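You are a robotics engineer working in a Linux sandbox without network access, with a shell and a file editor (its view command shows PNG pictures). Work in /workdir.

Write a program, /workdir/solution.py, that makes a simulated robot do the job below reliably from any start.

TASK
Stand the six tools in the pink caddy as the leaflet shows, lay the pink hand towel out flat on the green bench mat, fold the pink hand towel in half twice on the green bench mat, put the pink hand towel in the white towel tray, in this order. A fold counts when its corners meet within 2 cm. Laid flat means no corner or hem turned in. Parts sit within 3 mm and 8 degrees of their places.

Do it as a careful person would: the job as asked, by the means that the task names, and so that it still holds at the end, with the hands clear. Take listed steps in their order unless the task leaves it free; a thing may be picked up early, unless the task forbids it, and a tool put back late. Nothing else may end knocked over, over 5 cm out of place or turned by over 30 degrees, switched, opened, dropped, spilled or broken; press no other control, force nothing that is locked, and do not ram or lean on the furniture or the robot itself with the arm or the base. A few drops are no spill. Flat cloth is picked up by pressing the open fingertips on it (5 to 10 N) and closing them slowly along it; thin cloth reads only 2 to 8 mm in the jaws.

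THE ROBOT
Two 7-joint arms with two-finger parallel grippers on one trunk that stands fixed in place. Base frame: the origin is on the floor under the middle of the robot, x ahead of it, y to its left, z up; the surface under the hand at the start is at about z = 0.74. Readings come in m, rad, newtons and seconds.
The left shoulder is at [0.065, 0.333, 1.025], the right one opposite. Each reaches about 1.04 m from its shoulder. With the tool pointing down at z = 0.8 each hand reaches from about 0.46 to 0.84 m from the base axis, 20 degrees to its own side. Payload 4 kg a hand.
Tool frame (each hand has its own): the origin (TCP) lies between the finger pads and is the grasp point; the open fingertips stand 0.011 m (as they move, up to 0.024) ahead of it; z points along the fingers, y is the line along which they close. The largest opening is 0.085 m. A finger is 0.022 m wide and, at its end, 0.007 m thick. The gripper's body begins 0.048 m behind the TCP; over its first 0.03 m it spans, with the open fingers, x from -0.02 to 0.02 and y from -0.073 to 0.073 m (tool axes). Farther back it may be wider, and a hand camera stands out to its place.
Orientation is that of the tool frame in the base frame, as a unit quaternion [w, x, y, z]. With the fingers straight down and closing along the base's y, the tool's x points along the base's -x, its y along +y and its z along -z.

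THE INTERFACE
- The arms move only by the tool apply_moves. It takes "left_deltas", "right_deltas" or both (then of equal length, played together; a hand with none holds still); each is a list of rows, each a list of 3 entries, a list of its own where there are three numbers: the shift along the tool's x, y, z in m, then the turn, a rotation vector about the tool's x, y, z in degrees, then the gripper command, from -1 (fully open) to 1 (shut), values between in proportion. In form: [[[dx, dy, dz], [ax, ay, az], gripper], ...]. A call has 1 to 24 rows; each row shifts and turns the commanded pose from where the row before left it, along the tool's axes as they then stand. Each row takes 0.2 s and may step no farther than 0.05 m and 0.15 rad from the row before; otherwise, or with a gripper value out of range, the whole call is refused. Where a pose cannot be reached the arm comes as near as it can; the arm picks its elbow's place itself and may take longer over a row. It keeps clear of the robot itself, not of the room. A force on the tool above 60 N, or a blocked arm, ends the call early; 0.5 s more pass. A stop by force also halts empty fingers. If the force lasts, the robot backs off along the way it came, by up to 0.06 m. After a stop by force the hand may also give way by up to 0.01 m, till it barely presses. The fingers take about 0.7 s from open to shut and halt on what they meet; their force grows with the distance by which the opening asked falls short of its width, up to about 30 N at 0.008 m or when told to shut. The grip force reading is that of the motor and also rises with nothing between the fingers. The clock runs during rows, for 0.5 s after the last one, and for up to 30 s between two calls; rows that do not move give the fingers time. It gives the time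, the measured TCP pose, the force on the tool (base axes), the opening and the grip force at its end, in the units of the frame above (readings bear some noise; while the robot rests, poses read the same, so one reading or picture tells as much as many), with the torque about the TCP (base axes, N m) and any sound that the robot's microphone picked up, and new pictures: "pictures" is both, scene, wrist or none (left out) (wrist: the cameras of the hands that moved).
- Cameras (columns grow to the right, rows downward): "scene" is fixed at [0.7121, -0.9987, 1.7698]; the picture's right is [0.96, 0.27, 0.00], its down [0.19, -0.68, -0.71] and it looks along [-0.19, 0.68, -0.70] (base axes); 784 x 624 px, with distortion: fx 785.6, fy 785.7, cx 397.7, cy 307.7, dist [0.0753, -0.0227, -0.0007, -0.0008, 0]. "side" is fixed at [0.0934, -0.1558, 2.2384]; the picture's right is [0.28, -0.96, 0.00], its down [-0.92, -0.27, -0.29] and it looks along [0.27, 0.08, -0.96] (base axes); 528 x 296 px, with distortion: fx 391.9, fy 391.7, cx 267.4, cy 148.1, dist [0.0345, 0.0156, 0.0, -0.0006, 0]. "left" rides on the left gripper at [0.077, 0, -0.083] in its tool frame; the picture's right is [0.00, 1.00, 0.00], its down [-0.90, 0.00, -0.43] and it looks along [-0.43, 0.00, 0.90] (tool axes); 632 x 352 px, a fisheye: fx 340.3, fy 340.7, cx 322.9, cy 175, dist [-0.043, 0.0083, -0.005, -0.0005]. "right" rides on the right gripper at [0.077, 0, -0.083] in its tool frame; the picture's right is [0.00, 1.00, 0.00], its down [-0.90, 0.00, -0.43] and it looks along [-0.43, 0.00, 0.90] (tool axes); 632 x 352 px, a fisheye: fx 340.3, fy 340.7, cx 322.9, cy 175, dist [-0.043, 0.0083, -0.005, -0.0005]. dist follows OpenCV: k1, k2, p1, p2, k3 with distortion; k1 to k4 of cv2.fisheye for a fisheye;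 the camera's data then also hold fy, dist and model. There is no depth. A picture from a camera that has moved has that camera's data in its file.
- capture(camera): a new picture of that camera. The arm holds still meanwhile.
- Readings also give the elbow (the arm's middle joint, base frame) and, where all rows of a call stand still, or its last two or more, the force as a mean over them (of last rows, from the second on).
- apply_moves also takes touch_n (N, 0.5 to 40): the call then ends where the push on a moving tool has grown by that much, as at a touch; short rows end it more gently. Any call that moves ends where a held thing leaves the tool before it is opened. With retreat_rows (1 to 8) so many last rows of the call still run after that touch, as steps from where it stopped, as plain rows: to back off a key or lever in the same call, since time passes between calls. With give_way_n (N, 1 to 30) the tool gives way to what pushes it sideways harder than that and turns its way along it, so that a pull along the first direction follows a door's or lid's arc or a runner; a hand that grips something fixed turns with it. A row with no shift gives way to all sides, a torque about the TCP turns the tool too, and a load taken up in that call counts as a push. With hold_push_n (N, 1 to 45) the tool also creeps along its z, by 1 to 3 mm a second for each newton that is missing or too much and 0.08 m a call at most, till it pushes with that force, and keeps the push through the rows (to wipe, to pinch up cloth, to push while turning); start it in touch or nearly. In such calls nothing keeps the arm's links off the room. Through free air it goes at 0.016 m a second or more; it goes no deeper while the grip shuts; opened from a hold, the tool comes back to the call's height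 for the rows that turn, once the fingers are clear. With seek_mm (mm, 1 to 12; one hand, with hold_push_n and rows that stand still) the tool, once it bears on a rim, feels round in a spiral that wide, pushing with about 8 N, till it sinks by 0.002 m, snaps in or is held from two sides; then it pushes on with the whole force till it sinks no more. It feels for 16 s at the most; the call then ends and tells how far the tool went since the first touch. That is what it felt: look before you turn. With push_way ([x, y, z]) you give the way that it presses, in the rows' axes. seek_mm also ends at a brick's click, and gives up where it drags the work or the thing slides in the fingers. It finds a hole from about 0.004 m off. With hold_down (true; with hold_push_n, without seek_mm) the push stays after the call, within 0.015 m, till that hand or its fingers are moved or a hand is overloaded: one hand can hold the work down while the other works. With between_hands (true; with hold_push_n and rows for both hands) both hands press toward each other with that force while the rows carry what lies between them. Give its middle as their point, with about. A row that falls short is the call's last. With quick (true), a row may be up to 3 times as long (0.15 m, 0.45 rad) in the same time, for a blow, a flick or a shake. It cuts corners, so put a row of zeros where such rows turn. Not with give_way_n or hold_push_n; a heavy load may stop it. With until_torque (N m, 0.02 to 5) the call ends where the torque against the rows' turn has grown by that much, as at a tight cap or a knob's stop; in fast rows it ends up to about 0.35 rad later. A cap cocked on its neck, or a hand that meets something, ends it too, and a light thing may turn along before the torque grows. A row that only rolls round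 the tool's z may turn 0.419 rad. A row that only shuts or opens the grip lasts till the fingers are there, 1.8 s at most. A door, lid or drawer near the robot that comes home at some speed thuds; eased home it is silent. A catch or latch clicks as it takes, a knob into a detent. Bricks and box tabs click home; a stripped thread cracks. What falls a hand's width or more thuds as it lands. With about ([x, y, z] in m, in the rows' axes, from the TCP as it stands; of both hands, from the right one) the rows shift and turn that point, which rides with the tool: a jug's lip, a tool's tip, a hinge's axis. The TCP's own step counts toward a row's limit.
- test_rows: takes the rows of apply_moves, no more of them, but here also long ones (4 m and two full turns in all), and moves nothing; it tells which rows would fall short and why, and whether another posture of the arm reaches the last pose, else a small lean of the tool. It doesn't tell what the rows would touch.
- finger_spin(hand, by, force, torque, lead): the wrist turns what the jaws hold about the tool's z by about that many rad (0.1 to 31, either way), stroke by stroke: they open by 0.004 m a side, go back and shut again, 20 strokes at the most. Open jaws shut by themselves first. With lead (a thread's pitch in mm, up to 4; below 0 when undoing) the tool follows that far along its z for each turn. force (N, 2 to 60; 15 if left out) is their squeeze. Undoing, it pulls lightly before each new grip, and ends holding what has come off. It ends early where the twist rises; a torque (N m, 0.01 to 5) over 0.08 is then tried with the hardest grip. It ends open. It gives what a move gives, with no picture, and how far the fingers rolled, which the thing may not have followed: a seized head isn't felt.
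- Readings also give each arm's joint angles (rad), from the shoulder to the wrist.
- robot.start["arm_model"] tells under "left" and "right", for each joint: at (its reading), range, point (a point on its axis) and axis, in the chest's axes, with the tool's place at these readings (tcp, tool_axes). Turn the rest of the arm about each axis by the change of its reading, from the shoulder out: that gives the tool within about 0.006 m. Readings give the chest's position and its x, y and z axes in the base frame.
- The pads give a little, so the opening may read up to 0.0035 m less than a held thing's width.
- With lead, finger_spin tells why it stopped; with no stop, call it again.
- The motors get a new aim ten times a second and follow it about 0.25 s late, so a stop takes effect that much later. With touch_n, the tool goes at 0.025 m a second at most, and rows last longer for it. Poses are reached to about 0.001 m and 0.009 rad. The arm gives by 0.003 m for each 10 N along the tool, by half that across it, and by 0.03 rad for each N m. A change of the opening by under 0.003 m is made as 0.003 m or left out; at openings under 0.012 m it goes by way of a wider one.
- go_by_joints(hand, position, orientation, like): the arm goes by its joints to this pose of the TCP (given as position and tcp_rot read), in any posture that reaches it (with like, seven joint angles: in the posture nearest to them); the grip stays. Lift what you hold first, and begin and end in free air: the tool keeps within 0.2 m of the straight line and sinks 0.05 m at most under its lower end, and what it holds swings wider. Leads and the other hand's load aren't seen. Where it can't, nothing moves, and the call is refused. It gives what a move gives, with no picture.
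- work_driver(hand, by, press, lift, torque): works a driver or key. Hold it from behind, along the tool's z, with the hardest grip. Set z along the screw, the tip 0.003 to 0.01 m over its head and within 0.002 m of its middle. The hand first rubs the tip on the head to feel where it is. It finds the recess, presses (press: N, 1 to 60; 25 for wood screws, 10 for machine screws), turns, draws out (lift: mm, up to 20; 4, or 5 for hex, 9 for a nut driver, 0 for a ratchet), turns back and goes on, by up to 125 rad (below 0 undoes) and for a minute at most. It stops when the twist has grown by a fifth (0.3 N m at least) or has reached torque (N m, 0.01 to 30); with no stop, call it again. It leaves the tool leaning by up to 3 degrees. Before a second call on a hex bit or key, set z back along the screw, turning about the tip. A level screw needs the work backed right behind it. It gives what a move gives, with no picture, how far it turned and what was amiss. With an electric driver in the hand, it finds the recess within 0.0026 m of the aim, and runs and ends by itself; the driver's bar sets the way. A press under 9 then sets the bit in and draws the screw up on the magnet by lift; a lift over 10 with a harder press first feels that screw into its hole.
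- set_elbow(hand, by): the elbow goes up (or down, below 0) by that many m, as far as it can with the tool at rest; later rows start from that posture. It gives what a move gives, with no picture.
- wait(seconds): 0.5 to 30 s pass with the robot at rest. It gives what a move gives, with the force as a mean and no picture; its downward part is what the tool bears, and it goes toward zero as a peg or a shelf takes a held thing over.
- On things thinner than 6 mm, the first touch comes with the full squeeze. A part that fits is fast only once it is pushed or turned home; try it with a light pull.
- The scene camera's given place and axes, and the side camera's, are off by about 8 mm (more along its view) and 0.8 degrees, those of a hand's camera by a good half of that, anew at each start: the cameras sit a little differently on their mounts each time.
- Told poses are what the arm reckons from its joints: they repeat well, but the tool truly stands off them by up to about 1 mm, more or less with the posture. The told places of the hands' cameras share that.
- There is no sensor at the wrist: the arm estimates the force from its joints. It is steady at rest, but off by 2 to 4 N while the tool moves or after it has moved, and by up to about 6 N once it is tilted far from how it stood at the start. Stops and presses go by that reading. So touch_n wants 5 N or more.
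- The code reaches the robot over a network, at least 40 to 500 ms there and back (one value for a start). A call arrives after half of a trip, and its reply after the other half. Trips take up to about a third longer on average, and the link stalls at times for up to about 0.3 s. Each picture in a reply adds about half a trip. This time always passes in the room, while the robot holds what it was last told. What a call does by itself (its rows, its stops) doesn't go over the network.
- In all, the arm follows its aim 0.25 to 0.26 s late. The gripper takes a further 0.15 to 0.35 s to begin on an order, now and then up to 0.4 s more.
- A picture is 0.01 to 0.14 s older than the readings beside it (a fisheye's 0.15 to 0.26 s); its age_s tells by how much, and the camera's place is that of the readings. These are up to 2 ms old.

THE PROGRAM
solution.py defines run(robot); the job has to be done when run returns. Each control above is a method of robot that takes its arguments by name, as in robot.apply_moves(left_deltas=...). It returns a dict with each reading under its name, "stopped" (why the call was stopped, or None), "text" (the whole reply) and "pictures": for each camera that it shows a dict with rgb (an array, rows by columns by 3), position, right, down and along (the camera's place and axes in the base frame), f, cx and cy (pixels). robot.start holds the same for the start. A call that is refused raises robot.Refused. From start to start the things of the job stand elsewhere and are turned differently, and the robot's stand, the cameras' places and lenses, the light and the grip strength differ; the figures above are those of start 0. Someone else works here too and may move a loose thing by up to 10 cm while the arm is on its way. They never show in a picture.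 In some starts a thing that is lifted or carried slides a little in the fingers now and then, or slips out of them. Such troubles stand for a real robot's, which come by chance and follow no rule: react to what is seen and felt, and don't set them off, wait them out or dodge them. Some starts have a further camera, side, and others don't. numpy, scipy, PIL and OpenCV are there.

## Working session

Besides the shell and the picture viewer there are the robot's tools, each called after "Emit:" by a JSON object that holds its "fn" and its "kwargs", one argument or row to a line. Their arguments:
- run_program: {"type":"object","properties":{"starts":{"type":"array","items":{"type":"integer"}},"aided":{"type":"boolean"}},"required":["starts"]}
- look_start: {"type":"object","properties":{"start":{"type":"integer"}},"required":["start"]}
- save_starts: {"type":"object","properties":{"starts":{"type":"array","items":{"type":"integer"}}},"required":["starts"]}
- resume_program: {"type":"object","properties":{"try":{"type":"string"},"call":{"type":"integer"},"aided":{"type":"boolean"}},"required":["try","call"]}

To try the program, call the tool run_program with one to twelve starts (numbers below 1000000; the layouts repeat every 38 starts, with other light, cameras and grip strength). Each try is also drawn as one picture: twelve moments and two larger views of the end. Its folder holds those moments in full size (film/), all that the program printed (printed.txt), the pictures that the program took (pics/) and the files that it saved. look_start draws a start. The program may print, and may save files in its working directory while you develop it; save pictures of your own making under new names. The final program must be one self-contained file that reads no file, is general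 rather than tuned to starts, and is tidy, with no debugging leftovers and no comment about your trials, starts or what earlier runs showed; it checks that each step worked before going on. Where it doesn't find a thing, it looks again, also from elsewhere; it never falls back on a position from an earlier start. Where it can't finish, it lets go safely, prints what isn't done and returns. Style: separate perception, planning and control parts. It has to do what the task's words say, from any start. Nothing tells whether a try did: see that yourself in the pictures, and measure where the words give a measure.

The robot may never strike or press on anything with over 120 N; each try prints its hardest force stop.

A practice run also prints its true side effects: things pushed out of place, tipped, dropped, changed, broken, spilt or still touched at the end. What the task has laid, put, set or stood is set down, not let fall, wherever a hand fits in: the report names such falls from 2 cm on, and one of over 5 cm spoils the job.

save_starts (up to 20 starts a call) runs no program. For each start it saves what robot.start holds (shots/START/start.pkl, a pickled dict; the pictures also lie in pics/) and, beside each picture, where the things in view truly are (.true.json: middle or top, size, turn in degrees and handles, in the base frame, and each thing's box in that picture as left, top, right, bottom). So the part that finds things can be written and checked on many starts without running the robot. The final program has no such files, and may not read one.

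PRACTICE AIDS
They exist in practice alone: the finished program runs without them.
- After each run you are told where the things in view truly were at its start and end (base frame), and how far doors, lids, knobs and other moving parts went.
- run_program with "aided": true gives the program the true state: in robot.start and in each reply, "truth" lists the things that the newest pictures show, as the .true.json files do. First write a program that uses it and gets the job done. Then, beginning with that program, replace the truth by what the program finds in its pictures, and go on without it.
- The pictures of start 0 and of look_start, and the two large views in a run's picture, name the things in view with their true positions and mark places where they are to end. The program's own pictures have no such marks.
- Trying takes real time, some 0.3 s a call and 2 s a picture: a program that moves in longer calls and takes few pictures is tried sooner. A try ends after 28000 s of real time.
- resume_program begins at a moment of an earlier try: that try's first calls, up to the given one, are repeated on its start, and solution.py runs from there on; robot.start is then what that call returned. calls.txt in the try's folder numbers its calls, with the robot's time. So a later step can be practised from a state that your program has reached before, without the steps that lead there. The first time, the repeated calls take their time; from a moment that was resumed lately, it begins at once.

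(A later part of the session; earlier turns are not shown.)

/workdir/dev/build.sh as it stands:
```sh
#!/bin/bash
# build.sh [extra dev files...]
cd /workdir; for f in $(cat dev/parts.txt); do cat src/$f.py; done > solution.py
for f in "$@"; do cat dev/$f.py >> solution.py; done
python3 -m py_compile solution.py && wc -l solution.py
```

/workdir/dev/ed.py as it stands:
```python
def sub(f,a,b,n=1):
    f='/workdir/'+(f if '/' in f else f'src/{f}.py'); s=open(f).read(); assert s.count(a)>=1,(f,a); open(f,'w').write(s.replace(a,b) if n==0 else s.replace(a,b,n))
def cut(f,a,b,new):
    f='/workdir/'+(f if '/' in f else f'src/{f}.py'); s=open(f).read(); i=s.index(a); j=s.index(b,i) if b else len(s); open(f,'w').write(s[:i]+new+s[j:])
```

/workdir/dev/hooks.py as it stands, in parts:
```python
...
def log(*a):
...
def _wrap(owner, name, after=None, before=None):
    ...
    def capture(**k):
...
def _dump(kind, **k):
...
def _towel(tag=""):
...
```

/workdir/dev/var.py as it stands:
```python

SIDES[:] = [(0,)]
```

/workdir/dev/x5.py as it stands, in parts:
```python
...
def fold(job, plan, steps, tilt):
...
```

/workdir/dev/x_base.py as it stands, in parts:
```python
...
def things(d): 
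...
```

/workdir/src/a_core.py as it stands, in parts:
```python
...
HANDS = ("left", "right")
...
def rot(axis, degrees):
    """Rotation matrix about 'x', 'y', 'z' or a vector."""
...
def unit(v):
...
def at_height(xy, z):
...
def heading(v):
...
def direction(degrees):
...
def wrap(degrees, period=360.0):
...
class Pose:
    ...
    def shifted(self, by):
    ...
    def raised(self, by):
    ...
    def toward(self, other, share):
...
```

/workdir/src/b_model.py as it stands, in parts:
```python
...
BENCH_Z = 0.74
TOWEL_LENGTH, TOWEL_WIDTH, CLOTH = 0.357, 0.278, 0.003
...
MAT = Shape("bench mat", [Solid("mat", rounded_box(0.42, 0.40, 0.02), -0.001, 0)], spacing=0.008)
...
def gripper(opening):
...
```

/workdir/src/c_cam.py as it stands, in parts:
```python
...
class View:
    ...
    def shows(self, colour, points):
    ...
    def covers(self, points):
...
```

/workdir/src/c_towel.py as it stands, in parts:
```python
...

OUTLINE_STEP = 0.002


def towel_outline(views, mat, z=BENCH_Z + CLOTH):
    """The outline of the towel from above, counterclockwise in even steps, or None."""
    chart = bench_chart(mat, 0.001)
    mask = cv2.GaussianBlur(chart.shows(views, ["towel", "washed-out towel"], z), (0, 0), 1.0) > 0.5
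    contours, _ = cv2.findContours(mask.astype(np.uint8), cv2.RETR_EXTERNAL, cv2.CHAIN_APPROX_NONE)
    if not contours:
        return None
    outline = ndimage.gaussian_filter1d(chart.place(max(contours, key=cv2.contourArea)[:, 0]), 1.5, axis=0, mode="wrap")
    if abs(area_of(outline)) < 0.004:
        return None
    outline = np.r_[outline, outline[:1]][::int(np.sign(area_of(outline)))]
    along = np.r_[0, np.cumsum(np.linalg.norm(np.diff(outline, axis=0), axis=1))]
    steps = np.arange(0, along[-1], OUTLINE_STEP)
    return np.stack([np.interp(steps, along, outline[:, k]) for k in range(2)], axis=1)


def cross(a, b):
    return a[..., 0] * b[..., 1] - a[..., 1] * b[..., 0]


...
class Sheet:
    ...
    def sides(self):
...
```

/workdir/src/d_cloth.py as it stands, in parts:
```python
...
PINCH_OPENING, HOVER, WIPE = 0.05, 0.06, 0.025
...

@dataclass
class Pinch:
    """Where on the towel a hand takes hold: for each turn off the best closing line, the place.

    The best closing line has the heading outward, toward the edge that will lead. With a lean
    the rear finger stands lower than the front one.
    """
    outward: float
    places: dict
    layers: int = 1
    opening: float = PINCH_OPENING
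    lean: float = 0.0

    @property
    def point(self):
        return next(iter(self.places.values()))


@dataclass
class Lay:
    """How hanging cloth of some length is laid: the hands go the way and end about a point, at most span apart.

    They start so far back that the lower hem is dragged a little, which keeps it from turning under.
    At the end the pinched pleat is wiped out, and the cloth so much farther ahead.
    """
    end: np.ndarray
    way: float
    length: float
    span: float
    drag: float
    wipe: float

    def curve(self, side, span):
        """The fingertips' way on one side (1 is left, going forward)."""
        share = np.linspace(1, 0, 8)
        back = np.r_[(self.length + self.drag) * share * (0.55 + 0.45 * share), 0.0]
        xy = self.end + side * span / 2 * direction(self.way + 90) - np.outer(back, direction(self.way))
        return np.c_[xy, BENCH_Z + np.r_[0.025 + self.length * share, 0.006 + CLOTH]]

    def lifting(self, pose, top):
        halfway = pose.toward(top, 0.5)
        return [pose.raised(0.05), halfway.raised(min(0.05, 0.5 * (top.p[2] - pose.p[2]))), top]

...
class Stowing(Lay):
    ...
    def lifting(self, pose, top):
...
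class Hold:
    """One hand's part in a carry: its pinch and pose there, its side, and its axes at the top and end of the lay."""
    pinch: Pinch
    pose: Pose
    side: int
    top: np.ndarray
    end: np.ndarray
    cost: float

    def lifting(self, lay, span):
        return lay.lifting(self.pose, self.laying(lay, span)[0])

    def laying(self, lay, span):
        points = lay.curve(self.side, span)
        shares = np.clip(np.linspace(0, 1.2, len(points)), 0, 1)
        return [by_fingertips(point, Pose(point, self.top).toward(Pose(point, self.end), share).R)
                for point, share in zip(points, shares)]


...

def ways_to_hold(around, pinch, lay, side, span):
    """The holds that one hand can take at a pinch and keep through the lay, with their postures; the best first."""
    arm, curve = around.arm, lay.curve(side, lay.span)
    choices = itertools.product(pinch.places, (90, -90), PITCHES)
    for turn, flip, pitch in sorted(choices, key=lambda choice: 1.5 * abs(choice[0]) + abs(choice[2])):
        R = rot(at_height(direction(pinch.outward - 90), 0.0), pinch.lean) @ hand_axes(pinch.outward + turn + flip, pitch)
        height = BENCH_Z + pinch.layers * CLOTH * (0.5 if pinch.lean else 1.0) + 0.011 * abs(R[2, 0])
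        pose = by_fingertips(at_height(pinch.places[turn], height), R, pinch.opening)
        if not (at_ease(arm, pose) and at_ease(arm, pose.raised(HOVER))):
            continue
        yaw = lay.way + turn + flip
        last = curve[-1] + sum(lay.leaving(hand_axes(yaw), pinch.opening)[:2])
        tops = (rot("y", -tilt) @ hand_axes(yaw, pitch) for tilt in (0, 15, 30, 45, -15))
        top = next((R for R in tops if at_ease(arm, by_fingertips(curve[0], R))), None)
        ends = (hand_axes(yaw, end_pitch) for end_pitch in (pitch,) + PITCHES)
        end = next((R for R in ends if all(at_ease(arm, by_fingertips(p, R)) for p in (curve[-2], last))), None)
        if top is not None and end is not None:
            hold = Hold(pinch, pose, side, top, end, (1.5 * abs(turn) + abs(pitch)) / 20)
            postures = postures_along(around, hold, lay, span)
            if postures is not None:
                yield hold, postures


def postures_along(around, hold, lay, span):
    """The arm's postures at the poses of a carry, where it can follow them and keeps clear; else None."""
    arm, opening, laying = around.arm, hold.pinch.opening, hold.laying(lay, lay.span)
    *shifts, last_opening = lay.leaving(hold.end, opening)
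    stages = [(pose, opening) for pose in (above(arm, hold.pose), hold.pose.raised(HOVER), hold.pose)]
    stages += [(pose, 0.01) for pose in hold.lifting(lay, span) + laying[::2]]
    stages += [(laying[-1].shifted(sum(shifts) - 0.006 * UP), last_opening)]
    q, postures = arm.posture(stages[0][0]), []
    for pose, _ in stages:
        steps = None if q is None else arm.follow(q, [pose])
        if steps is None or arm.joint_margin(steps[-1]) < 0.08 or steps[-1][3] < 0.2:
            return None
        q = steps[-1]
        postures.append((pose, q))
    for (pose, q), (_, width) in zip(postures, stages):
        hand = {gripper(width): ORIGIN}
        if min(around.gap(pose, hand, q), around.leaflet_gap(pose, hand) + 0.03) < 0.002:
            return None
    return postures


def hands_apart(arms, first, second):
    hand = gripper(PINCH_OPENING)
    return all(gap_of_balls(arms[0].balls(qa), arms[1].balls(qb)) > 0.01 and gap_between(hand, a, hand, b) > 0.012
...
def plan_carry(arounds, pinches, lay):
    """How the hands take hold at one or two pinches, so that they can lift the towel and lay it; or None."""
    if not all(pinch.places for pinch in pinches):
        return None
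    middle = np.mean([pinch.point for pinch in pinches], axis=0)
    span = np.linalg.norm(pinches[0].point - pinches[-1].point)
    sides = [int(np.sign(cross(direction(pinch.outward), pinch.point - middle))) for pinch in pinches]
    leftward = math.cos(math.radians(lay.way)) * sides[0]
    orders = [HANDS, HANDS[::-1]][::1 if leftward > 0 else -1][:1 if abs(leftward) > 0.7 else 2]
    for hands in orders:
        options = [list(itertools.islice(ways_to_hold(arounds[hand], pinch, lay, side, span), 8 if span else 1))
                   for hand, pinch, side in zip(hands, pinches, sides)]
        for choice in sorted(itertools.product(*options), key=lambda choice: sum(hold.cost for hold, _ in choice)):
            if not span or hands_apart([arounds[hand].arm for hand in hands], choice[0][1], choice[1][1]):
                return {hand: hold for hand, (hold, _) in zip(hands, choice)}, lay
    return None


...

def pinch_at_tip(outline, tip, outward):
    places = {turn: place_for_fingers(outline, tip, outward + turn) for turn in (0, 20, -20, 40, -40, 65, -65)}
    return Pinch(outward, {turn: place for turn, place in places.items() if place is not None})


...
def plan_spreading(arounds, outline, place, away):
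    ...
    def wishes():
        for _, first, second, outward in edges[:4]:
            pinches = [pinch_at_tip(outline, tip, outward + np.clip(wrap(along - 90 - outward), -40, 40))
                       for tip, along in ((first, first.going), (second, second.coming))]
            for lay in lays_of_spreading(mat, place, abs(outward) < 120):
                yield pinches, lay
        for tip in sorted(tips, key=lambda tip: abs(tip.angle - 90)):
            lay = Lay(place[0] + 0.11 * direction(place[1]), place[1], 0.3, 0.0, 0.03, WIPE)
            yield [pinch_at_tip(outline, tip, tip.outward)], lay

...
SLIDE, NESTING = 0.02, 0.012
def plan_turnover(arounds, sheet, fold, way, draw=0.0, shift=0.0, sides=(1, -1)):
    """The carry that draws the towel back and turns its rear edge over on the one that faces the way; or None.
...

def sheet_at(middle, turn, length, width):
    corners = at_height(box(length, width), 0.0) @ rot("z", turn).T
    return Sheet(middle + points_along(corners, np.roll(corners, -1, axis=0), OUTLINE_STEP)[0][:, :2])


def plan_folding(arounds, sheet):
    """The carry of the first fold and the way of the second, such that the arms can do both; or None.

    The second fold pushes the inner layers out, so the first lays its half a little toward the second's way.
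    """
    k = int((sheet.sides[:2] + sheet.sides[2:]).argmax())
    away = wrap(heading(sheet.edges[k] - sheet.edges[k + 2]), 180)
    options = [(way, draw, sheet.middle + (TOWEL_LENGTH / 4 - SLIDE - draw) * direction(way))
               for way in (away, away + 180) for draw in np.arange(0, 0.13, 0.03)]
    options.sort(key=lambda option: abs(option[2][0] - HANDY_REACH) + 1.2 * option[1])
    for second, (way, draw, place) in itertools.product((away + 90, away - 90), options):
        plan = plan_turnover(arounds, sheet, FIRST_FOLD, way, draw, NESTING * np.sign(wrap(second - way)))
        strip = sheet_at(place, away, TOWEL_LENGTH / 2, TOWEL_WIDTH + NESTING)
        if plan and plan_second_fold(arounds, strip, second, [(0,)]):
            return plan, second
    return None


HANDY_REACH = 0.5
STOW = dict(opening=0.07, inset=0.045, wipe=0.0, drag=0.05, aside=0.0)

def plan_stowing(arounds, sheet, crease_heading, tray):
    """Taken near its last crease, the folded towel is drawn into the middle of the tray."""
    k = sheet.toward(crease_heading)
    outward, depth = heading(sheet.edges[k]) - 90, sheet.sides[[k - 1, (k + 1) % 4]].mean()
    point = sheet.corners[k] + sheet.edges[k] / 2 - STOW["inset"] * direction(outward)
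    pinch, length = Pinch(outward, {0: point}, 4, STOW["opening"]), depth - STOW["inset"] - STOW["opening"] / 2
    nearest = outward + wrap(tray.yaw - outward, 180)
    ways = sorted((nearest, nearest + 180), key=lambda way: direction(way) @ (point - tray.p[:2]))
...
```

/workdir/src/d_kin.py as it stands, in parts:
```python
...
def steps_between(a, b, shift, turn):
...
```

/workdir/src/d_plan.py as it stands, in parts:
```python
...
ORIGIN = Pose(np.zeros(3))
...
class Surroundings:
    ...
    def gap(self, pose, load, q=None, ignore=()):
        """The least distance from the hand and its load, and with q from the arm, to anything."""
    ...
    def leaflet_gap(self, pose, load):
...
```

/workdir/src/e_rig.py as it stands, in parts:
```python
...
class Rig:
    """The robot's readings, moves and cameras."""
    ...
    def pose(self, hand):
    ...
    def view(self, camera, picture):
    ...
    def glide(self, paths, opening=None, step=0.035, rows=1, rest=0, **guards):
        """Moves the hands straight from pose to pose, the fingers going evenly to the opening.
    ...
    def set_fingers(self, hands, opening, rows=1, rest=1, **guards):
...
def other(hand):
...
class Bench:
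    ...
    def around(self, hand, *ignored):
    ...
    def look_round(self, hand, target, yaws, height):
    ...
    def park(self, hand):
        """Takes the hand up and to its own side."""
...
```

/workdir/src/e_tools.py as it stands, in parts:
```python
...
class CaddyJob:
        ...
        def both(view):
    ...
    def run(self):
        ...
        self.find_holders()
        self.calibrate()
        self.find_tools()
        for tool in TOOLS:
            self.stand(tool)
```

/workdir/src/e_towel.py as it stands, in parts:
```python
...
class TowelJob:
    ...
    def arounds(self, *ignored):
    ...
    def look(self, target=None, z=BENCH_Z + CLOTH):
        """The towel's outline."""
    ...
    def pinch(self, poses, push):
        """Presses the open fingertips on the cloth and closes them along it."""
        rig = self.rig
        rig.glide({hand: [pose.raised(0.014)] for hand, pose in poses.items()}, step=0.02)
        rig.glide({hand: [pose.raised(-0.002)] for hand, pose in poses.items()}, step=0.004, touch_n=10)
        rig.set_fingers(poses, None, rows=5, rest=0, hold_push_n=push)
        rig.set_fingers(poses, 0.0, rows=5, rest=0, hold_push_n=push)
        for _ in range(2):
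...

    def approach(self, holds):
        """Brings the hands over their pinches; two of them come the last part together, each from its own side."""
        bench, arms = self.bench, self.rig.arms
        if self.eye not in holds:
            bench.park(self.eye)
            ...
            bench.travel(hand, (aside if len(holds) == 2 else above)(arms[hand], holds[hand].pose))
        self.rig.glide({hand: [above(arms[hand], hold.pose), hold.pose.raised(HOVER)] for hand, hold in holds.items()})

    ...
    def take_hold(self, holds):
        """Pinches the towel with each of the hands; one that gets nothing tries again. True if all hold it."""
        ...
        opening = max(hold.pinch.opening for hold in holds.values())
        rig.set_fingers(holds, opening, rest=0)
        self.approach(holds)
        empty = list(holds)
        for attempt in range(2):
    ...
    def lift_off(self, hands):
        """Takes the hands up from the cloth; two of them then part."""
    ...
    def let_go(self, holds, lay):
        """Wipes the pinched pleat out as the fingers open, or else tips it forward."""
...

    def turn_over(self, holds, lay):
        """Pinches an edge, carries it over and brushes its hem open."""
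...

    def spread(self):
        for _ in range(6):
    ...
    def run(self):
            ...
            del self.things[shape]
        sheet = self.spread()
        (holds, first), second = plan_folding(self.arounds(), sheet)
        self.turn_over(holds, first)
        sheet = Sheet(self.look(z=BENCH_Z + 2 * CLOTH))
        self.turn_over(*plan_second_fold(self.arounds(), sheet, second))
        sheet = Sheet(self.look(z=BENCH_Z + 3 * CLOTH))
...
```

```bash
cd /workdir && cp -r src src_bak_043 && cat > /tmp/e1.py <<'P'
exec(open('/workdir/dev/ed.py').read())
# perception
sub('c_towel','''OUTLINE_STEP = 0.002
''','''OUTLINE_STEP = 0.002
TOWEL_COLOURS = ("towel", "washed-out towel")
''')
sub('c_towel','chart.shows(views, ["towel", "washed-out towel"], z)','chart.shows(views, TOWEL_COLOURS, z)')
sub('c_towel','''def cross(a, b):''','''def edge_offset(view, points, outward, z):
    """How far outward of the points the towel ends, or None where the view does not show it."""
    steps = np.arange(-0.035, 0.035, 0.0005)
    lines = at_height(points[:, None] + steps[:, None] * outward, z)
    towel = np.max([view.shows(colour, lines) for colour in TOWEL_COLOURS], axis=0)
    inside, outside = (ndimage.uniform_filter1d(share, 8, axis=1) for share in (towel, view.covers(lines) - towel))
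    clarity = inside[:, :-8] + outside[:, 8:]
    found = steps[4:-4][clarity.argmax(axis=1)][clarity.max(axis=1) > 1.6]
    return float(np.median(found)) if len(found) >= 4 else None


def corner_offset(view, corner, endward, sideward, inset, z):
    """How far a corner of the towel lies from where it is expected, or None.

    The end's edge is measured about the inset from the side, the side's edge near the corner.
    """
    spread = np.linspace(-1, 1, 17)[:, None]
    beyond = edge_offset(view, corner - (inset + 0.01 + 0.02 * spread) * sideward, endward, z)
    if beyond is None:
        return None
    beside = edge_offset(view, corner + (beyond - 0.035 + 0.025 * spread) * endward, sideward, z)
    return None if beside is None else beyond * endward + beside * sideward


def cross(a, b):''')

# planning
sub('d_cloth','''    outward: float
    places: dict
    layers: int = 1''','''    outward: float
    places: dict
    side: int = 0
    layers: int = 1''')
cut('d_cloth','''@dataclass
class Turnover:''','''    def lifting(self, pose, top):
        return [top]''','''@dataclass
class Fold:
    """The measures of a fold.

    The layers are pinched at an inset from the side, by leaning hands. These come down to a height
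    over the bench, short of the mirror image of their pinches by what the crease takes up.
    """
    layers: int
    inset: float
    lean: float
    height: float
    short: float


FIRST_FOLD, SECOND_FOLD = Fold(1, 0.022, 4, 0.026, 0.004), Fold(2, 0.06, 8, 0.035, 0.01)
HEM, SLIDE = 0.017, 0.021


@dataclass
class Turnover:
    """How an edge is laid on the opposite one: on each side the fingertips go in an arc from their start.

    The goals are the corners that stay down, and the skew (degrees) turns the upper half against them.
    At the end the fingers open a little and brush the hem forward, so that it falls flat.
    """
    fold: Fold
    way: float
    length: float
    skew: float
    starts: dict
    goals: dict
    wipe = None

    @property
    def span(self):
        return np.linalg.norm(self.starts[max(self.starts)] - self.starts[min(self.starts)])

    def end(self, side):
        start, across = self.starts[side], direction(self.way + 90)
        reach = self.goals[side] - side * self.fold.inset * across - start
        end = start + 2 * reach - (self.length + self.fold.short) * unit(reach)
        middle = np.mean(list(self.goals.values()), axis=0) - self.length / 2 * direction(self.way)
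        return middle + rot("z", self.skew)[:2, :2] @ (end - middle)

    def curve(self, side, span):
        angle, travel = np.radians(np.linspace(0, 180, 9)), self.end(side) - self.starts[side]
        height = np.linspace(0.012, self.fold.height, 9) + 0.36 * (self.length - 0.085) * np.sin(angle)
        return np.c_[self.starts[side] + np.outer((1 - np.cos(angle)) / 2, travel), BENCH_Z + height]

''')
sub('d_cloth','''    pose: Pose
    side: int
    top''','''    pose: Pose
    top''')
sub('d_cloth','lay.curve(self.side, span)','lay.curve(self.pinch.side, span)')
sub('d_cloth','def ways_to_hold(around, pinch, lay, side, span):','def ways_to_hold(around, pinch, lay, span):')
sub('d_cloth','lay.curve(side, lay.span)','lay.curve(pinch.side, lay.span)')
sub('d_cloth','Hold(pinch, pose, side, top,','Hold(pinch, pose, top,')
sub('d_cloth','''        if min(around.gap(pose, hand, q), around.leaflet_gap(pose, hand) + 0.03) < 0.002:
            return None
''','''        if min(around.gap(pose, hand, q), around.leaflet_gap(pose, hand) + 0.03) < 0.002:
            return None
    for (start, _), (goal, width) in zip(stages, stages[1:]):
        shares = np.linspace(0, 1, steps_between(start, goal, 0.02, 0.2) + 1)[1:-1]
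        if any(around.gap(start.toward(goal, share), {gripper(width): ORIGIN}) < 0.002 for share in shares):
            return None
''')
cut('d_cloth','''    middle = np.mean([pinch.point for pinch in pinches], axis=0)''','''        for choice in sorted(''','''    span = np.linalg.norm(pinches[0].point - pinches[-1].point)
    leftward = math.cos(math.radians(lay.way)) * (pinches[0].side - pinches[-1].side) / 2
    orders = [HANDS, HANDS[::-1]][::1 if leftward > 0 else -1][:1 if abs(leftward) > 0.7 else 2]
    for hands in orders:
        options = [list(itertools.islice(ways_to_hold(arounds[hand], pinch, lay, span), 8 if span else 1))
                   for hand, pinch in zip(hands, pinches)]
''')
sub('d_cloth','def pinch_at_tip(outline, tip, outward):','def pinch_at_tip(outline, tip, outward, side=0):')
sub('d_cloth','if place is not None})','if place is not None}, side)')
sub('d_cloth','''-40, 40))
                       for tip, along in ((first, first.going), (second, second.coming))]''','''-40, 40), side)
                       for tip, along, side in ((first, first.going, -1), (second, second.coming, 1))]''')
cut('d_cloth','''@dataclass
class Fold:
    """The measures of a fold: layers''','''def sheet_at(''','''def plan_turnover(arounds, sheet, fold, way, sides, draw, skew=0.0):
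    """The carry that draws the towel back and turns its rear edge over on the one that faces the way; or None.

    The edge is taken at its left (side 1), its right (-1) or both. The rear fingers stand just off the hem,
    so that it rides up between the jaws, while the front ones slide the towel back.
    """
    right_front, left_front, left_back, right_back = np.roll(sheet.corners, -sheet.toward(way), axis=0)
    ahead, left = unit(right_front + left_front - left_back - right_back), unit(left_back - right_back)
    corners = {1: (left_back, left_front), -1: (right_back, right_front)}
    points = {side: corners[side][0] - side * fold.inset * left + HEM * ahead for side in sides}
    length = TOWEL_LENGTH if fold is FIRST_FOLD else np.linalg.norm(np.subtract(*corners[sides[0]]))
    lay = Turnover(fold, heading(ahead), length, skew, {side: points[side] - draw * ahead for side in sides},
                   {side: corners[side][1] - (SLIDE + draw) * ahead for side in sides})
    pinches = [Pinch(lay.way, {0: points[side]}, side, fold.layers, lean=fold.lean) for side in sides]
    return plan_carry(arounds, pinches, lay)


def plan_second_fold(arounds, sheet, first_way, way):
    """One hand takes both layers, on the side of the hems."""
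    side = int(np.sign(wrap(first_way - way)))
    plans = (plan_turnover(arounds, sheet, SECOND_FOLD, way, [side], draw) for draw in (0.0, 0.04))
    return next(filter(None, plans), None)


''')
sub('d_cloth','''FIRST_FOLD, way, draw, NESTING * np.sign(wrap(second - way)))
        strip = sheet_at(place, away, TOWEL_LENGTH / 2, TOWEL_WIDTH + NESTING)
        if plan and plan_second_fold(arounds, strip, second, [(0,)]):''','''FIRST_FOLD, way, [1, -1], draw, SKEW * np.sign(wrap(second - way)))
        if plan and plan_second_fold(arounds, sheet_at(place, away, TOWEL_LENGTH / 2, TOWEL_WIDTH), way, second):''')
sub('d_cloth','HANDY_REACH = 0.5\n','HANDY_REACH, SKEW = 0.5, 2.5\n')
sub('d_cloth','Pinch(outward, {0: point}, 4,','Pinch(outward, {0: point}, 0, 4,')

# control
sub('e_towel','''    def approach(self, holds):
        """Brings the hands over their pinches; two of them come the last part together, each from its own side."""
        bench, arms = self.bench, self.rig.arms
''','''    def approach(self, holds, height=HOVER):
        """Brings the open hands over their pinches; two of them come the last part together, each from its side."""
        bench, arms = self.bench, self.rig.arms
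        self.rig.set_fingers(holds, max(hold.pinch.opening for hold in holds.values()), rest=0)
''')
sub('e_towel','hold.pose.raised(HOVER)] for hand, hold in holds.items()})','hold.pose.raised(height)] for hand, hold in holds.items()})')
sub('e_towel','''        rig.set_fingers(holds, opening, rest=0)
        self.approach(holds)
''','')
sub('e_towel','''        rig = self.rig
        if not self.take_hold(holds):
            return False
        points =''','''        rig = self.rig
        self.approach(holds)
        if not self.take_hold(holds):
            return False
        points =''')
cut('e_towel','''    def turn_over(self''','''    def spread(''','''    def corner_offset(self, hand, corner, way, lay, side):
        """How far from its expected place the hand's camera shows a corner at the end that faces the way."""
        return corner_offset(self.rig.look(hand), corner, direction(way), side * direction(lay.way + 90),
                             lay.fold.inset, BENCH_Z + lay.fold.layers * CLOTH)

    def turn_over(self, holds, lay):
        """Pinches an edge, carries it over and brushes its hem open. Each hand aims by its own camera."""
        rig = self.rig
        self.approach(holds, 0.105)
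        for hand, hold in holds.items():
            side = hold.pinch.side
            corner = hold.pinch.point - HEM * direction(lay.way) + side * lay.fold.inset * direction(lay.way + 90)
            offset = self.corner_offset(hand, corner, lay.way + 180, lay, side)
            if offset is None:
                self.lift_off(holds)
                return False
            hold.pose, lay.starts[side] = hold.pose.shifted(at_height(offset, 0.0)), lay.starts[side] + offset
        if not self.take_hold(holds):
            return False
        rig.glide({hand: hold.laying(lay, lay.span)[:5] for hand, hold in holds.items()}, step=0.018, rest=1)
        for hand, hold in holds.items():
            side = hold.pinch.side
            offset = self.corner_offset(hand, lay.goals[side], lay.way, lay, side)
            if offset is not None:
                lay.goals[side] = lay.goals[side] + offset
        rig.glide({hand: hold.laying(lay, lay.span)[5:] for hand, hold in holds.items()}, step=0.018)
        self.let_go(holds, lay)
        return True

    def calibrate(self):
        """Finds how the hands' cameras sit, from views of the mat from three sides."""
        for hand in HANDS[::-1]:
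            self.bench.park(other(hand))
            side = 1 if hand == "left" else -1
            views = self.bench.look_round(hand, self.things[MAT].p + [-0.07, 0.05 * side, 0], (0, 90 * side, 180), 0.3)
            error, poses, fit = calibrate(views, self.things, [MAT])
            self.views = views
            if hand == "right" and len(views) > 1:
                self.rig.mount_errors[hand] = error

''')
sub('e_towel','''        sheet = self.spread()
''','''        self.calibrate()
        sheet = self.spread()
''')
sub('e_towel','plan_second_fold(self.arounds(), sheet, second)','plan_second_fold(self.arounds(), sheet, first.way, second)')
P
python /tmp/e1.py && cat >> dev/hooks.py <<'P'
def _co(r, view, corner, endward, sideward, inset, z):
    x = _T.get("pink hand towel") or {}; c = np.array(x.get("own_corners", np.zeros((4, 3))))[:, :2]
    near = c[np.linalg.norm(c - corner, axis=1) < 0.045]; M = np.array([endward, sideward])
    log("CORNER", None if r is None else (M @ r * 1e3).round(1), "true", ((near - corner) @ M.T * 1e3).round(1).tolist())
    _dump("corner", view=view.src, args=(corner, endward, sideward, inset, z))
_wrap(G, "corner_offset", _co)
_wrap(G, "calibrate", lambda r, views, things, *a, **k: _dump("calib", views=[v.src for v in views], things={sh.name: (P.p, P.R) for sh, P in things.items()}, error=r[0]))
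P
cat > dev/film.py <<'P'

_glide = Rig.glide; _FILM = [False]
def _g(rig, paths, *a, **k):
    n = len(next(iter(paths.values())))
    if n in (5, 9) and _FILM[0]: _towel("hang")
    r = _glide(rig, paths, *a, **k)
    if n in (4, 9) and _FILM[0]:
        if _FILM[0] > 1: rig.robot.capture(camera="scene")
        _towel("laid")
    return r
Rig.glide = _g
_PICS = 1
def _cf(job, holds, lay): _FILM[0] = (not lay.wipe ) * _PICS
def _cf0(r, job, holds, lay): _FILM[0] = 0
_wrap(TowelJob, "carry", _cf0, _cf); _wrap(TowelJob, "turn_over", _cf0, _cf)
P
echo "" > dev/var.py; dev/build.sh hooks skip film var; cat dev/all.sh dev/t12.py dev/lib.py
```

```text
2441 solution.py
#!/bin/bash
cd /workdir; (timeout 570 python3 $1 $(seq 0 2 27) > /tmp/a.txt 2>&1 &  timeout 570 python3 $1 $(seq 1 2 27) > /tmp/b.txt 2>&1; wait); sort -n /tmp/a.txt /tmp/b.txt | cut -c1-${2:-260}
exec(open('/workdir/dev/L.py').read())
def poly(c):
    c=at_height(c,0); return points_along(c,np.roll(c,-1,0),0.002)[0][:,:2]
def desc(p): return 'NONE' if p is None else ' '.join(f"{h[0]}{wrap(H.pose.yaw+180):.0f}c{H.cost:.1f}" for h,H in p[0].items())+f" w{p[1].way:.0f}"
def draw(p): return float((np.mean([x.pinch.point for x in p[0].values()],0)-np.mean(list(p[1].starts.values()),0))@direction(p[1].way)) if p else 0
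for s in (map(int,sys.argv[1:]) if sys.argv[1:] else range(28)):
    T=truth(s); W=true_world(T); D=load(s); A={h:ArmModel(D,h) for h in HANDS}; t0=time.time()
    for t in TOOLS: W[t]=socket(t,CADDY,W[CADDY])
    ar={h:Surroundings(A[h],W) for h in HANDS}; pl=plan_spread_place(W)
    at={h:Surroundings(A[h],{k:v for k,v in W.items() if k is not TRAY}) for h in HANDS}
    R=rot('z',pl[1])[:2,:2]; sq=Sheet(poly(pl[0]+box(.357,.278)@R.T)); out=[]
    r=plan_folding(ar,sq); t1=time.time()
    if r:
        p,second=r; f=p[1]; mid=sq.middle+(.069-draw(p))*direction(f.way)
        h=sheet_at(mid,f.way,.178,.288); p2=plan_second_fold(ar,h,second); dr=draw(p2)
        out=[desc(p)+' d%.2f x%.2f'%(draw(p),mid[0]),desc(p2)+' d%.2f'%dr,desc(plan_stowing(at,sheet_at(mid+(.05-dr)*direction(second),second,.14,.178),second+180,W[TRAY]))]
    print(s,W[MAT].p[:2].round(2),' | '.join(out),f"{t1-t0:.0f}s",flush=True)
import json,glob,pickle,sys,os,time
sys.path.insert(0,'/workdir/dev')
for _f in open('/workdir/dev/parts.txt').read().split(): exec(compile(open(f'/workdir/src/{_f}.py').read(),_f,'exec'))
from mont import mont,load
from tab import truth
np.set_printoptions(precision=4,suppress=True,linewidth=200)
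def rundir(run): return glob.glob(f'/workdir/runs/{run}')[0]
def readpic(f):
    d=json.load(open(f[:-4]+'.json')); d['rgb']=cv2.imread(f)[...,::-1].copy(); d['file']=f; return d
def pic(run,name): return readpic(f'{rundir(run)}/pics/{name}.png')
def pics(run,cam): return [readpic(f) for f in sorted(glob.glob(f'{rundir(run)}/pics/*_{cam}.png'))]
def ortho(v,o,ax,ay,w,h,res):
    g=np.array(o)+np.arange(w)[None,:,None]*res*np.array(ax)+np.arange(h)[:,None,None]*res*np.array(ay)
    uv=v.project(g).astype(np.float32); return cv2.remap(v.rgb,uv[...,0],uv[...,1],cv2.INTER_LINEAR)
def save(ims,cols=1,name='v'):
    if not isinstance(ims,list): ims=[ims]
    cv2.imwrite(f'/workdir/view/{name}.png',mont([i[...,::-1] for i in ims],cols))
```

```bash
cd /workdir && sed -i 's/plan_second_fold(ar,h,second)/plan_second_fold(ar,h,f.way,second)/' dev/t12.py && dev/all.sh dev/t12.py
```

```text
0 [ 0.49 -0.07] l90c0.0 r90c0.0 w0 d0.00 x0.54 | r-180c0.0 w90 d0.00 | r0c0.0 w-100 3s
1 [ 0.64 -0.12] l90c0.0 r90c0.0 w-0 d0.06 x0.63 | r180c0.0 w90 d0.00 | r0c0.0 w-110 5s
2 [ 0.64 -0.02] l90c0.0 r90c0.0 w-0 d0.03 x0.66 | r180c0.0 w90 d0.00 | r-180c0.0 w-94 3s
3 [ 0.64 -0.12] l90c0.0 r90c0.0 w-0 d0.03 x0.66 | r180c0.0 w90 d0.00 | r0c0.0 w-115 3s
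4 [0.54 0.03] l90c0.0 r90c0.0 w0 d0.00 x0.59 | r180c0.0 w90 d0.00 | r0c0.0 w-98 8s
5 [ 0.69 -0.07] l90c0.0 r90c0.0 w-0 d0.09 x0.65 | r180c0.0 w90 d0.00 | r-180c0.0 w-91 3s
6 [ 0.64 -0.12] l90c0.0 r90c0.0 w-0 d0.03 x0.66 | r180c0.0 w90 d0.00 | r-180c0.0 w-91 3s
7 [0.64 0.08] l90c0.0 r90c0.0 w0 d0.03 x0.66 | l178c0.6 w90 d0.00 | r0c0.6 w-98 3s
8 [ 0.54 -0.02] r-90c0.0 l-90c0.0 w180 d0.00 x0.45 | r180c0.0 w90 d0.00 | r-180c0.0 w-68 2s
9 [0.64 0.08] l90c0.0 r90c0.0 w0 d0.03 x0.66 | l178c0.6 w90 d0.00 | r0c0.6 w-91 3s
10 [ 0.54 -0.02] r-90c0.0 l-90c0.0 w180 d0.00 x0.45 | r180c0.0 w90 d0.00 | r-180c0.0 w-80 3s
11 [ 0.59 -0.07] l87c0.0 r87c0.0 w-3 d0.00 x0.64 | r177c0.0 w87 d0.00 | r-3c0.0 w-113 4s
12 [0.54 0.18] r-91c0.6 l-90c0.0 w-180 d0.00 x0.45 | r-180c0.0 w90 d0.00 | r0c0.0 w-83 2s
13 [ 0.59 -0.07] l87c0.0 r87c0.0 w-3 d0.12 x0.52 | r177c0.0 w87 d0.00 | r177c0.0 w-62 10s
14 [ 0.54 -0.02] r-90c0.0 l-90c0.0 w180 d0.00 x0.45 | r-180c0.0 w90 d0.00 | r-180c0.0 w-78 3s
15 [ 0.69 -0.07] l90c0.0 r90c0.0 w0 d0.09 x0.65 | r-180c0.0 w90 d0.00 | r-180c0.0 w-67 3s
16 [0.59 0.03] r-91c0.6 l-90c0.0 w-180 d0.00 x0.50 | r180c0.0 w90 d0.00 | r-180c0.0 w-78 2s
17 [ 0.64 -0.02] l90c0.0 r90c0.0 w-0 d0.03 x0.66 | r180c0.0 w90 d0.00 | r0c0.0 w-103 3s
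18 [ 0.64 -0.07] l93c0.0 r93c0.0 w3 d0.06 x0.63 | r-177c0.0 w93 d0.00 | r-177c0.0 w-62 5s
19 [ 0.59 -0.07] r-90c0.0 l-88c1.2 w180 d0.00 x0.50 | r-180c0.0 w90 d0.00 | r0c0.0 w-117 2s
20 [ 0.44 -0.12] l-91c0.6 r-92c1.2 w-0 d0.00 x0.49 | r180c0.0 w90 d0.00 | r-180c0.0 w-62 2s
21 [0.59 0.03] r-91c0.6 l-90c0.0 w-180 d0.00 x0.50 | r180c0.0 w90 d0.00 | r0c0.0 w-115 2s
22 [ 0.64 -0.07] l87c0.0 r87c0.0 w-3 d0.06 x0.63 | r177c0.0 w87 d0.00 | r-3c0.0 w-115 4s
23 [0.49 0.13] l92c1.2 r91c0.6 w-0 d0.00 x0.54 | r180c0.0 w90 d0.00 | r-180c0.0 w-76 2s
24 [ 0.54 -0.12] r-90c0.0 l-90c0.0 w180 d0.00 x0.45 | NONE d0.00 | r-180c0.0 w-84 2s
25 [ 0.54 -0.02] r-90c0.0 l-90c0.0 w180 d0.00 x0.45 | r180c0.0 w90 d0.00 | r0c0.0 w-112 3s
26 [ 0.49 -0.07] l93c0.0 r93c0.0 w3 d0.00 x0.54 | r-177c0.0 w93 d0.04 | r3c0.0 w-118 4s
27 [0.49 0.03] l91c0.6 r90c0.0 w-0 d0.00 x0.54 | r180c0.0 w90 d0.00 | r0c0.0 w-104 2s
```

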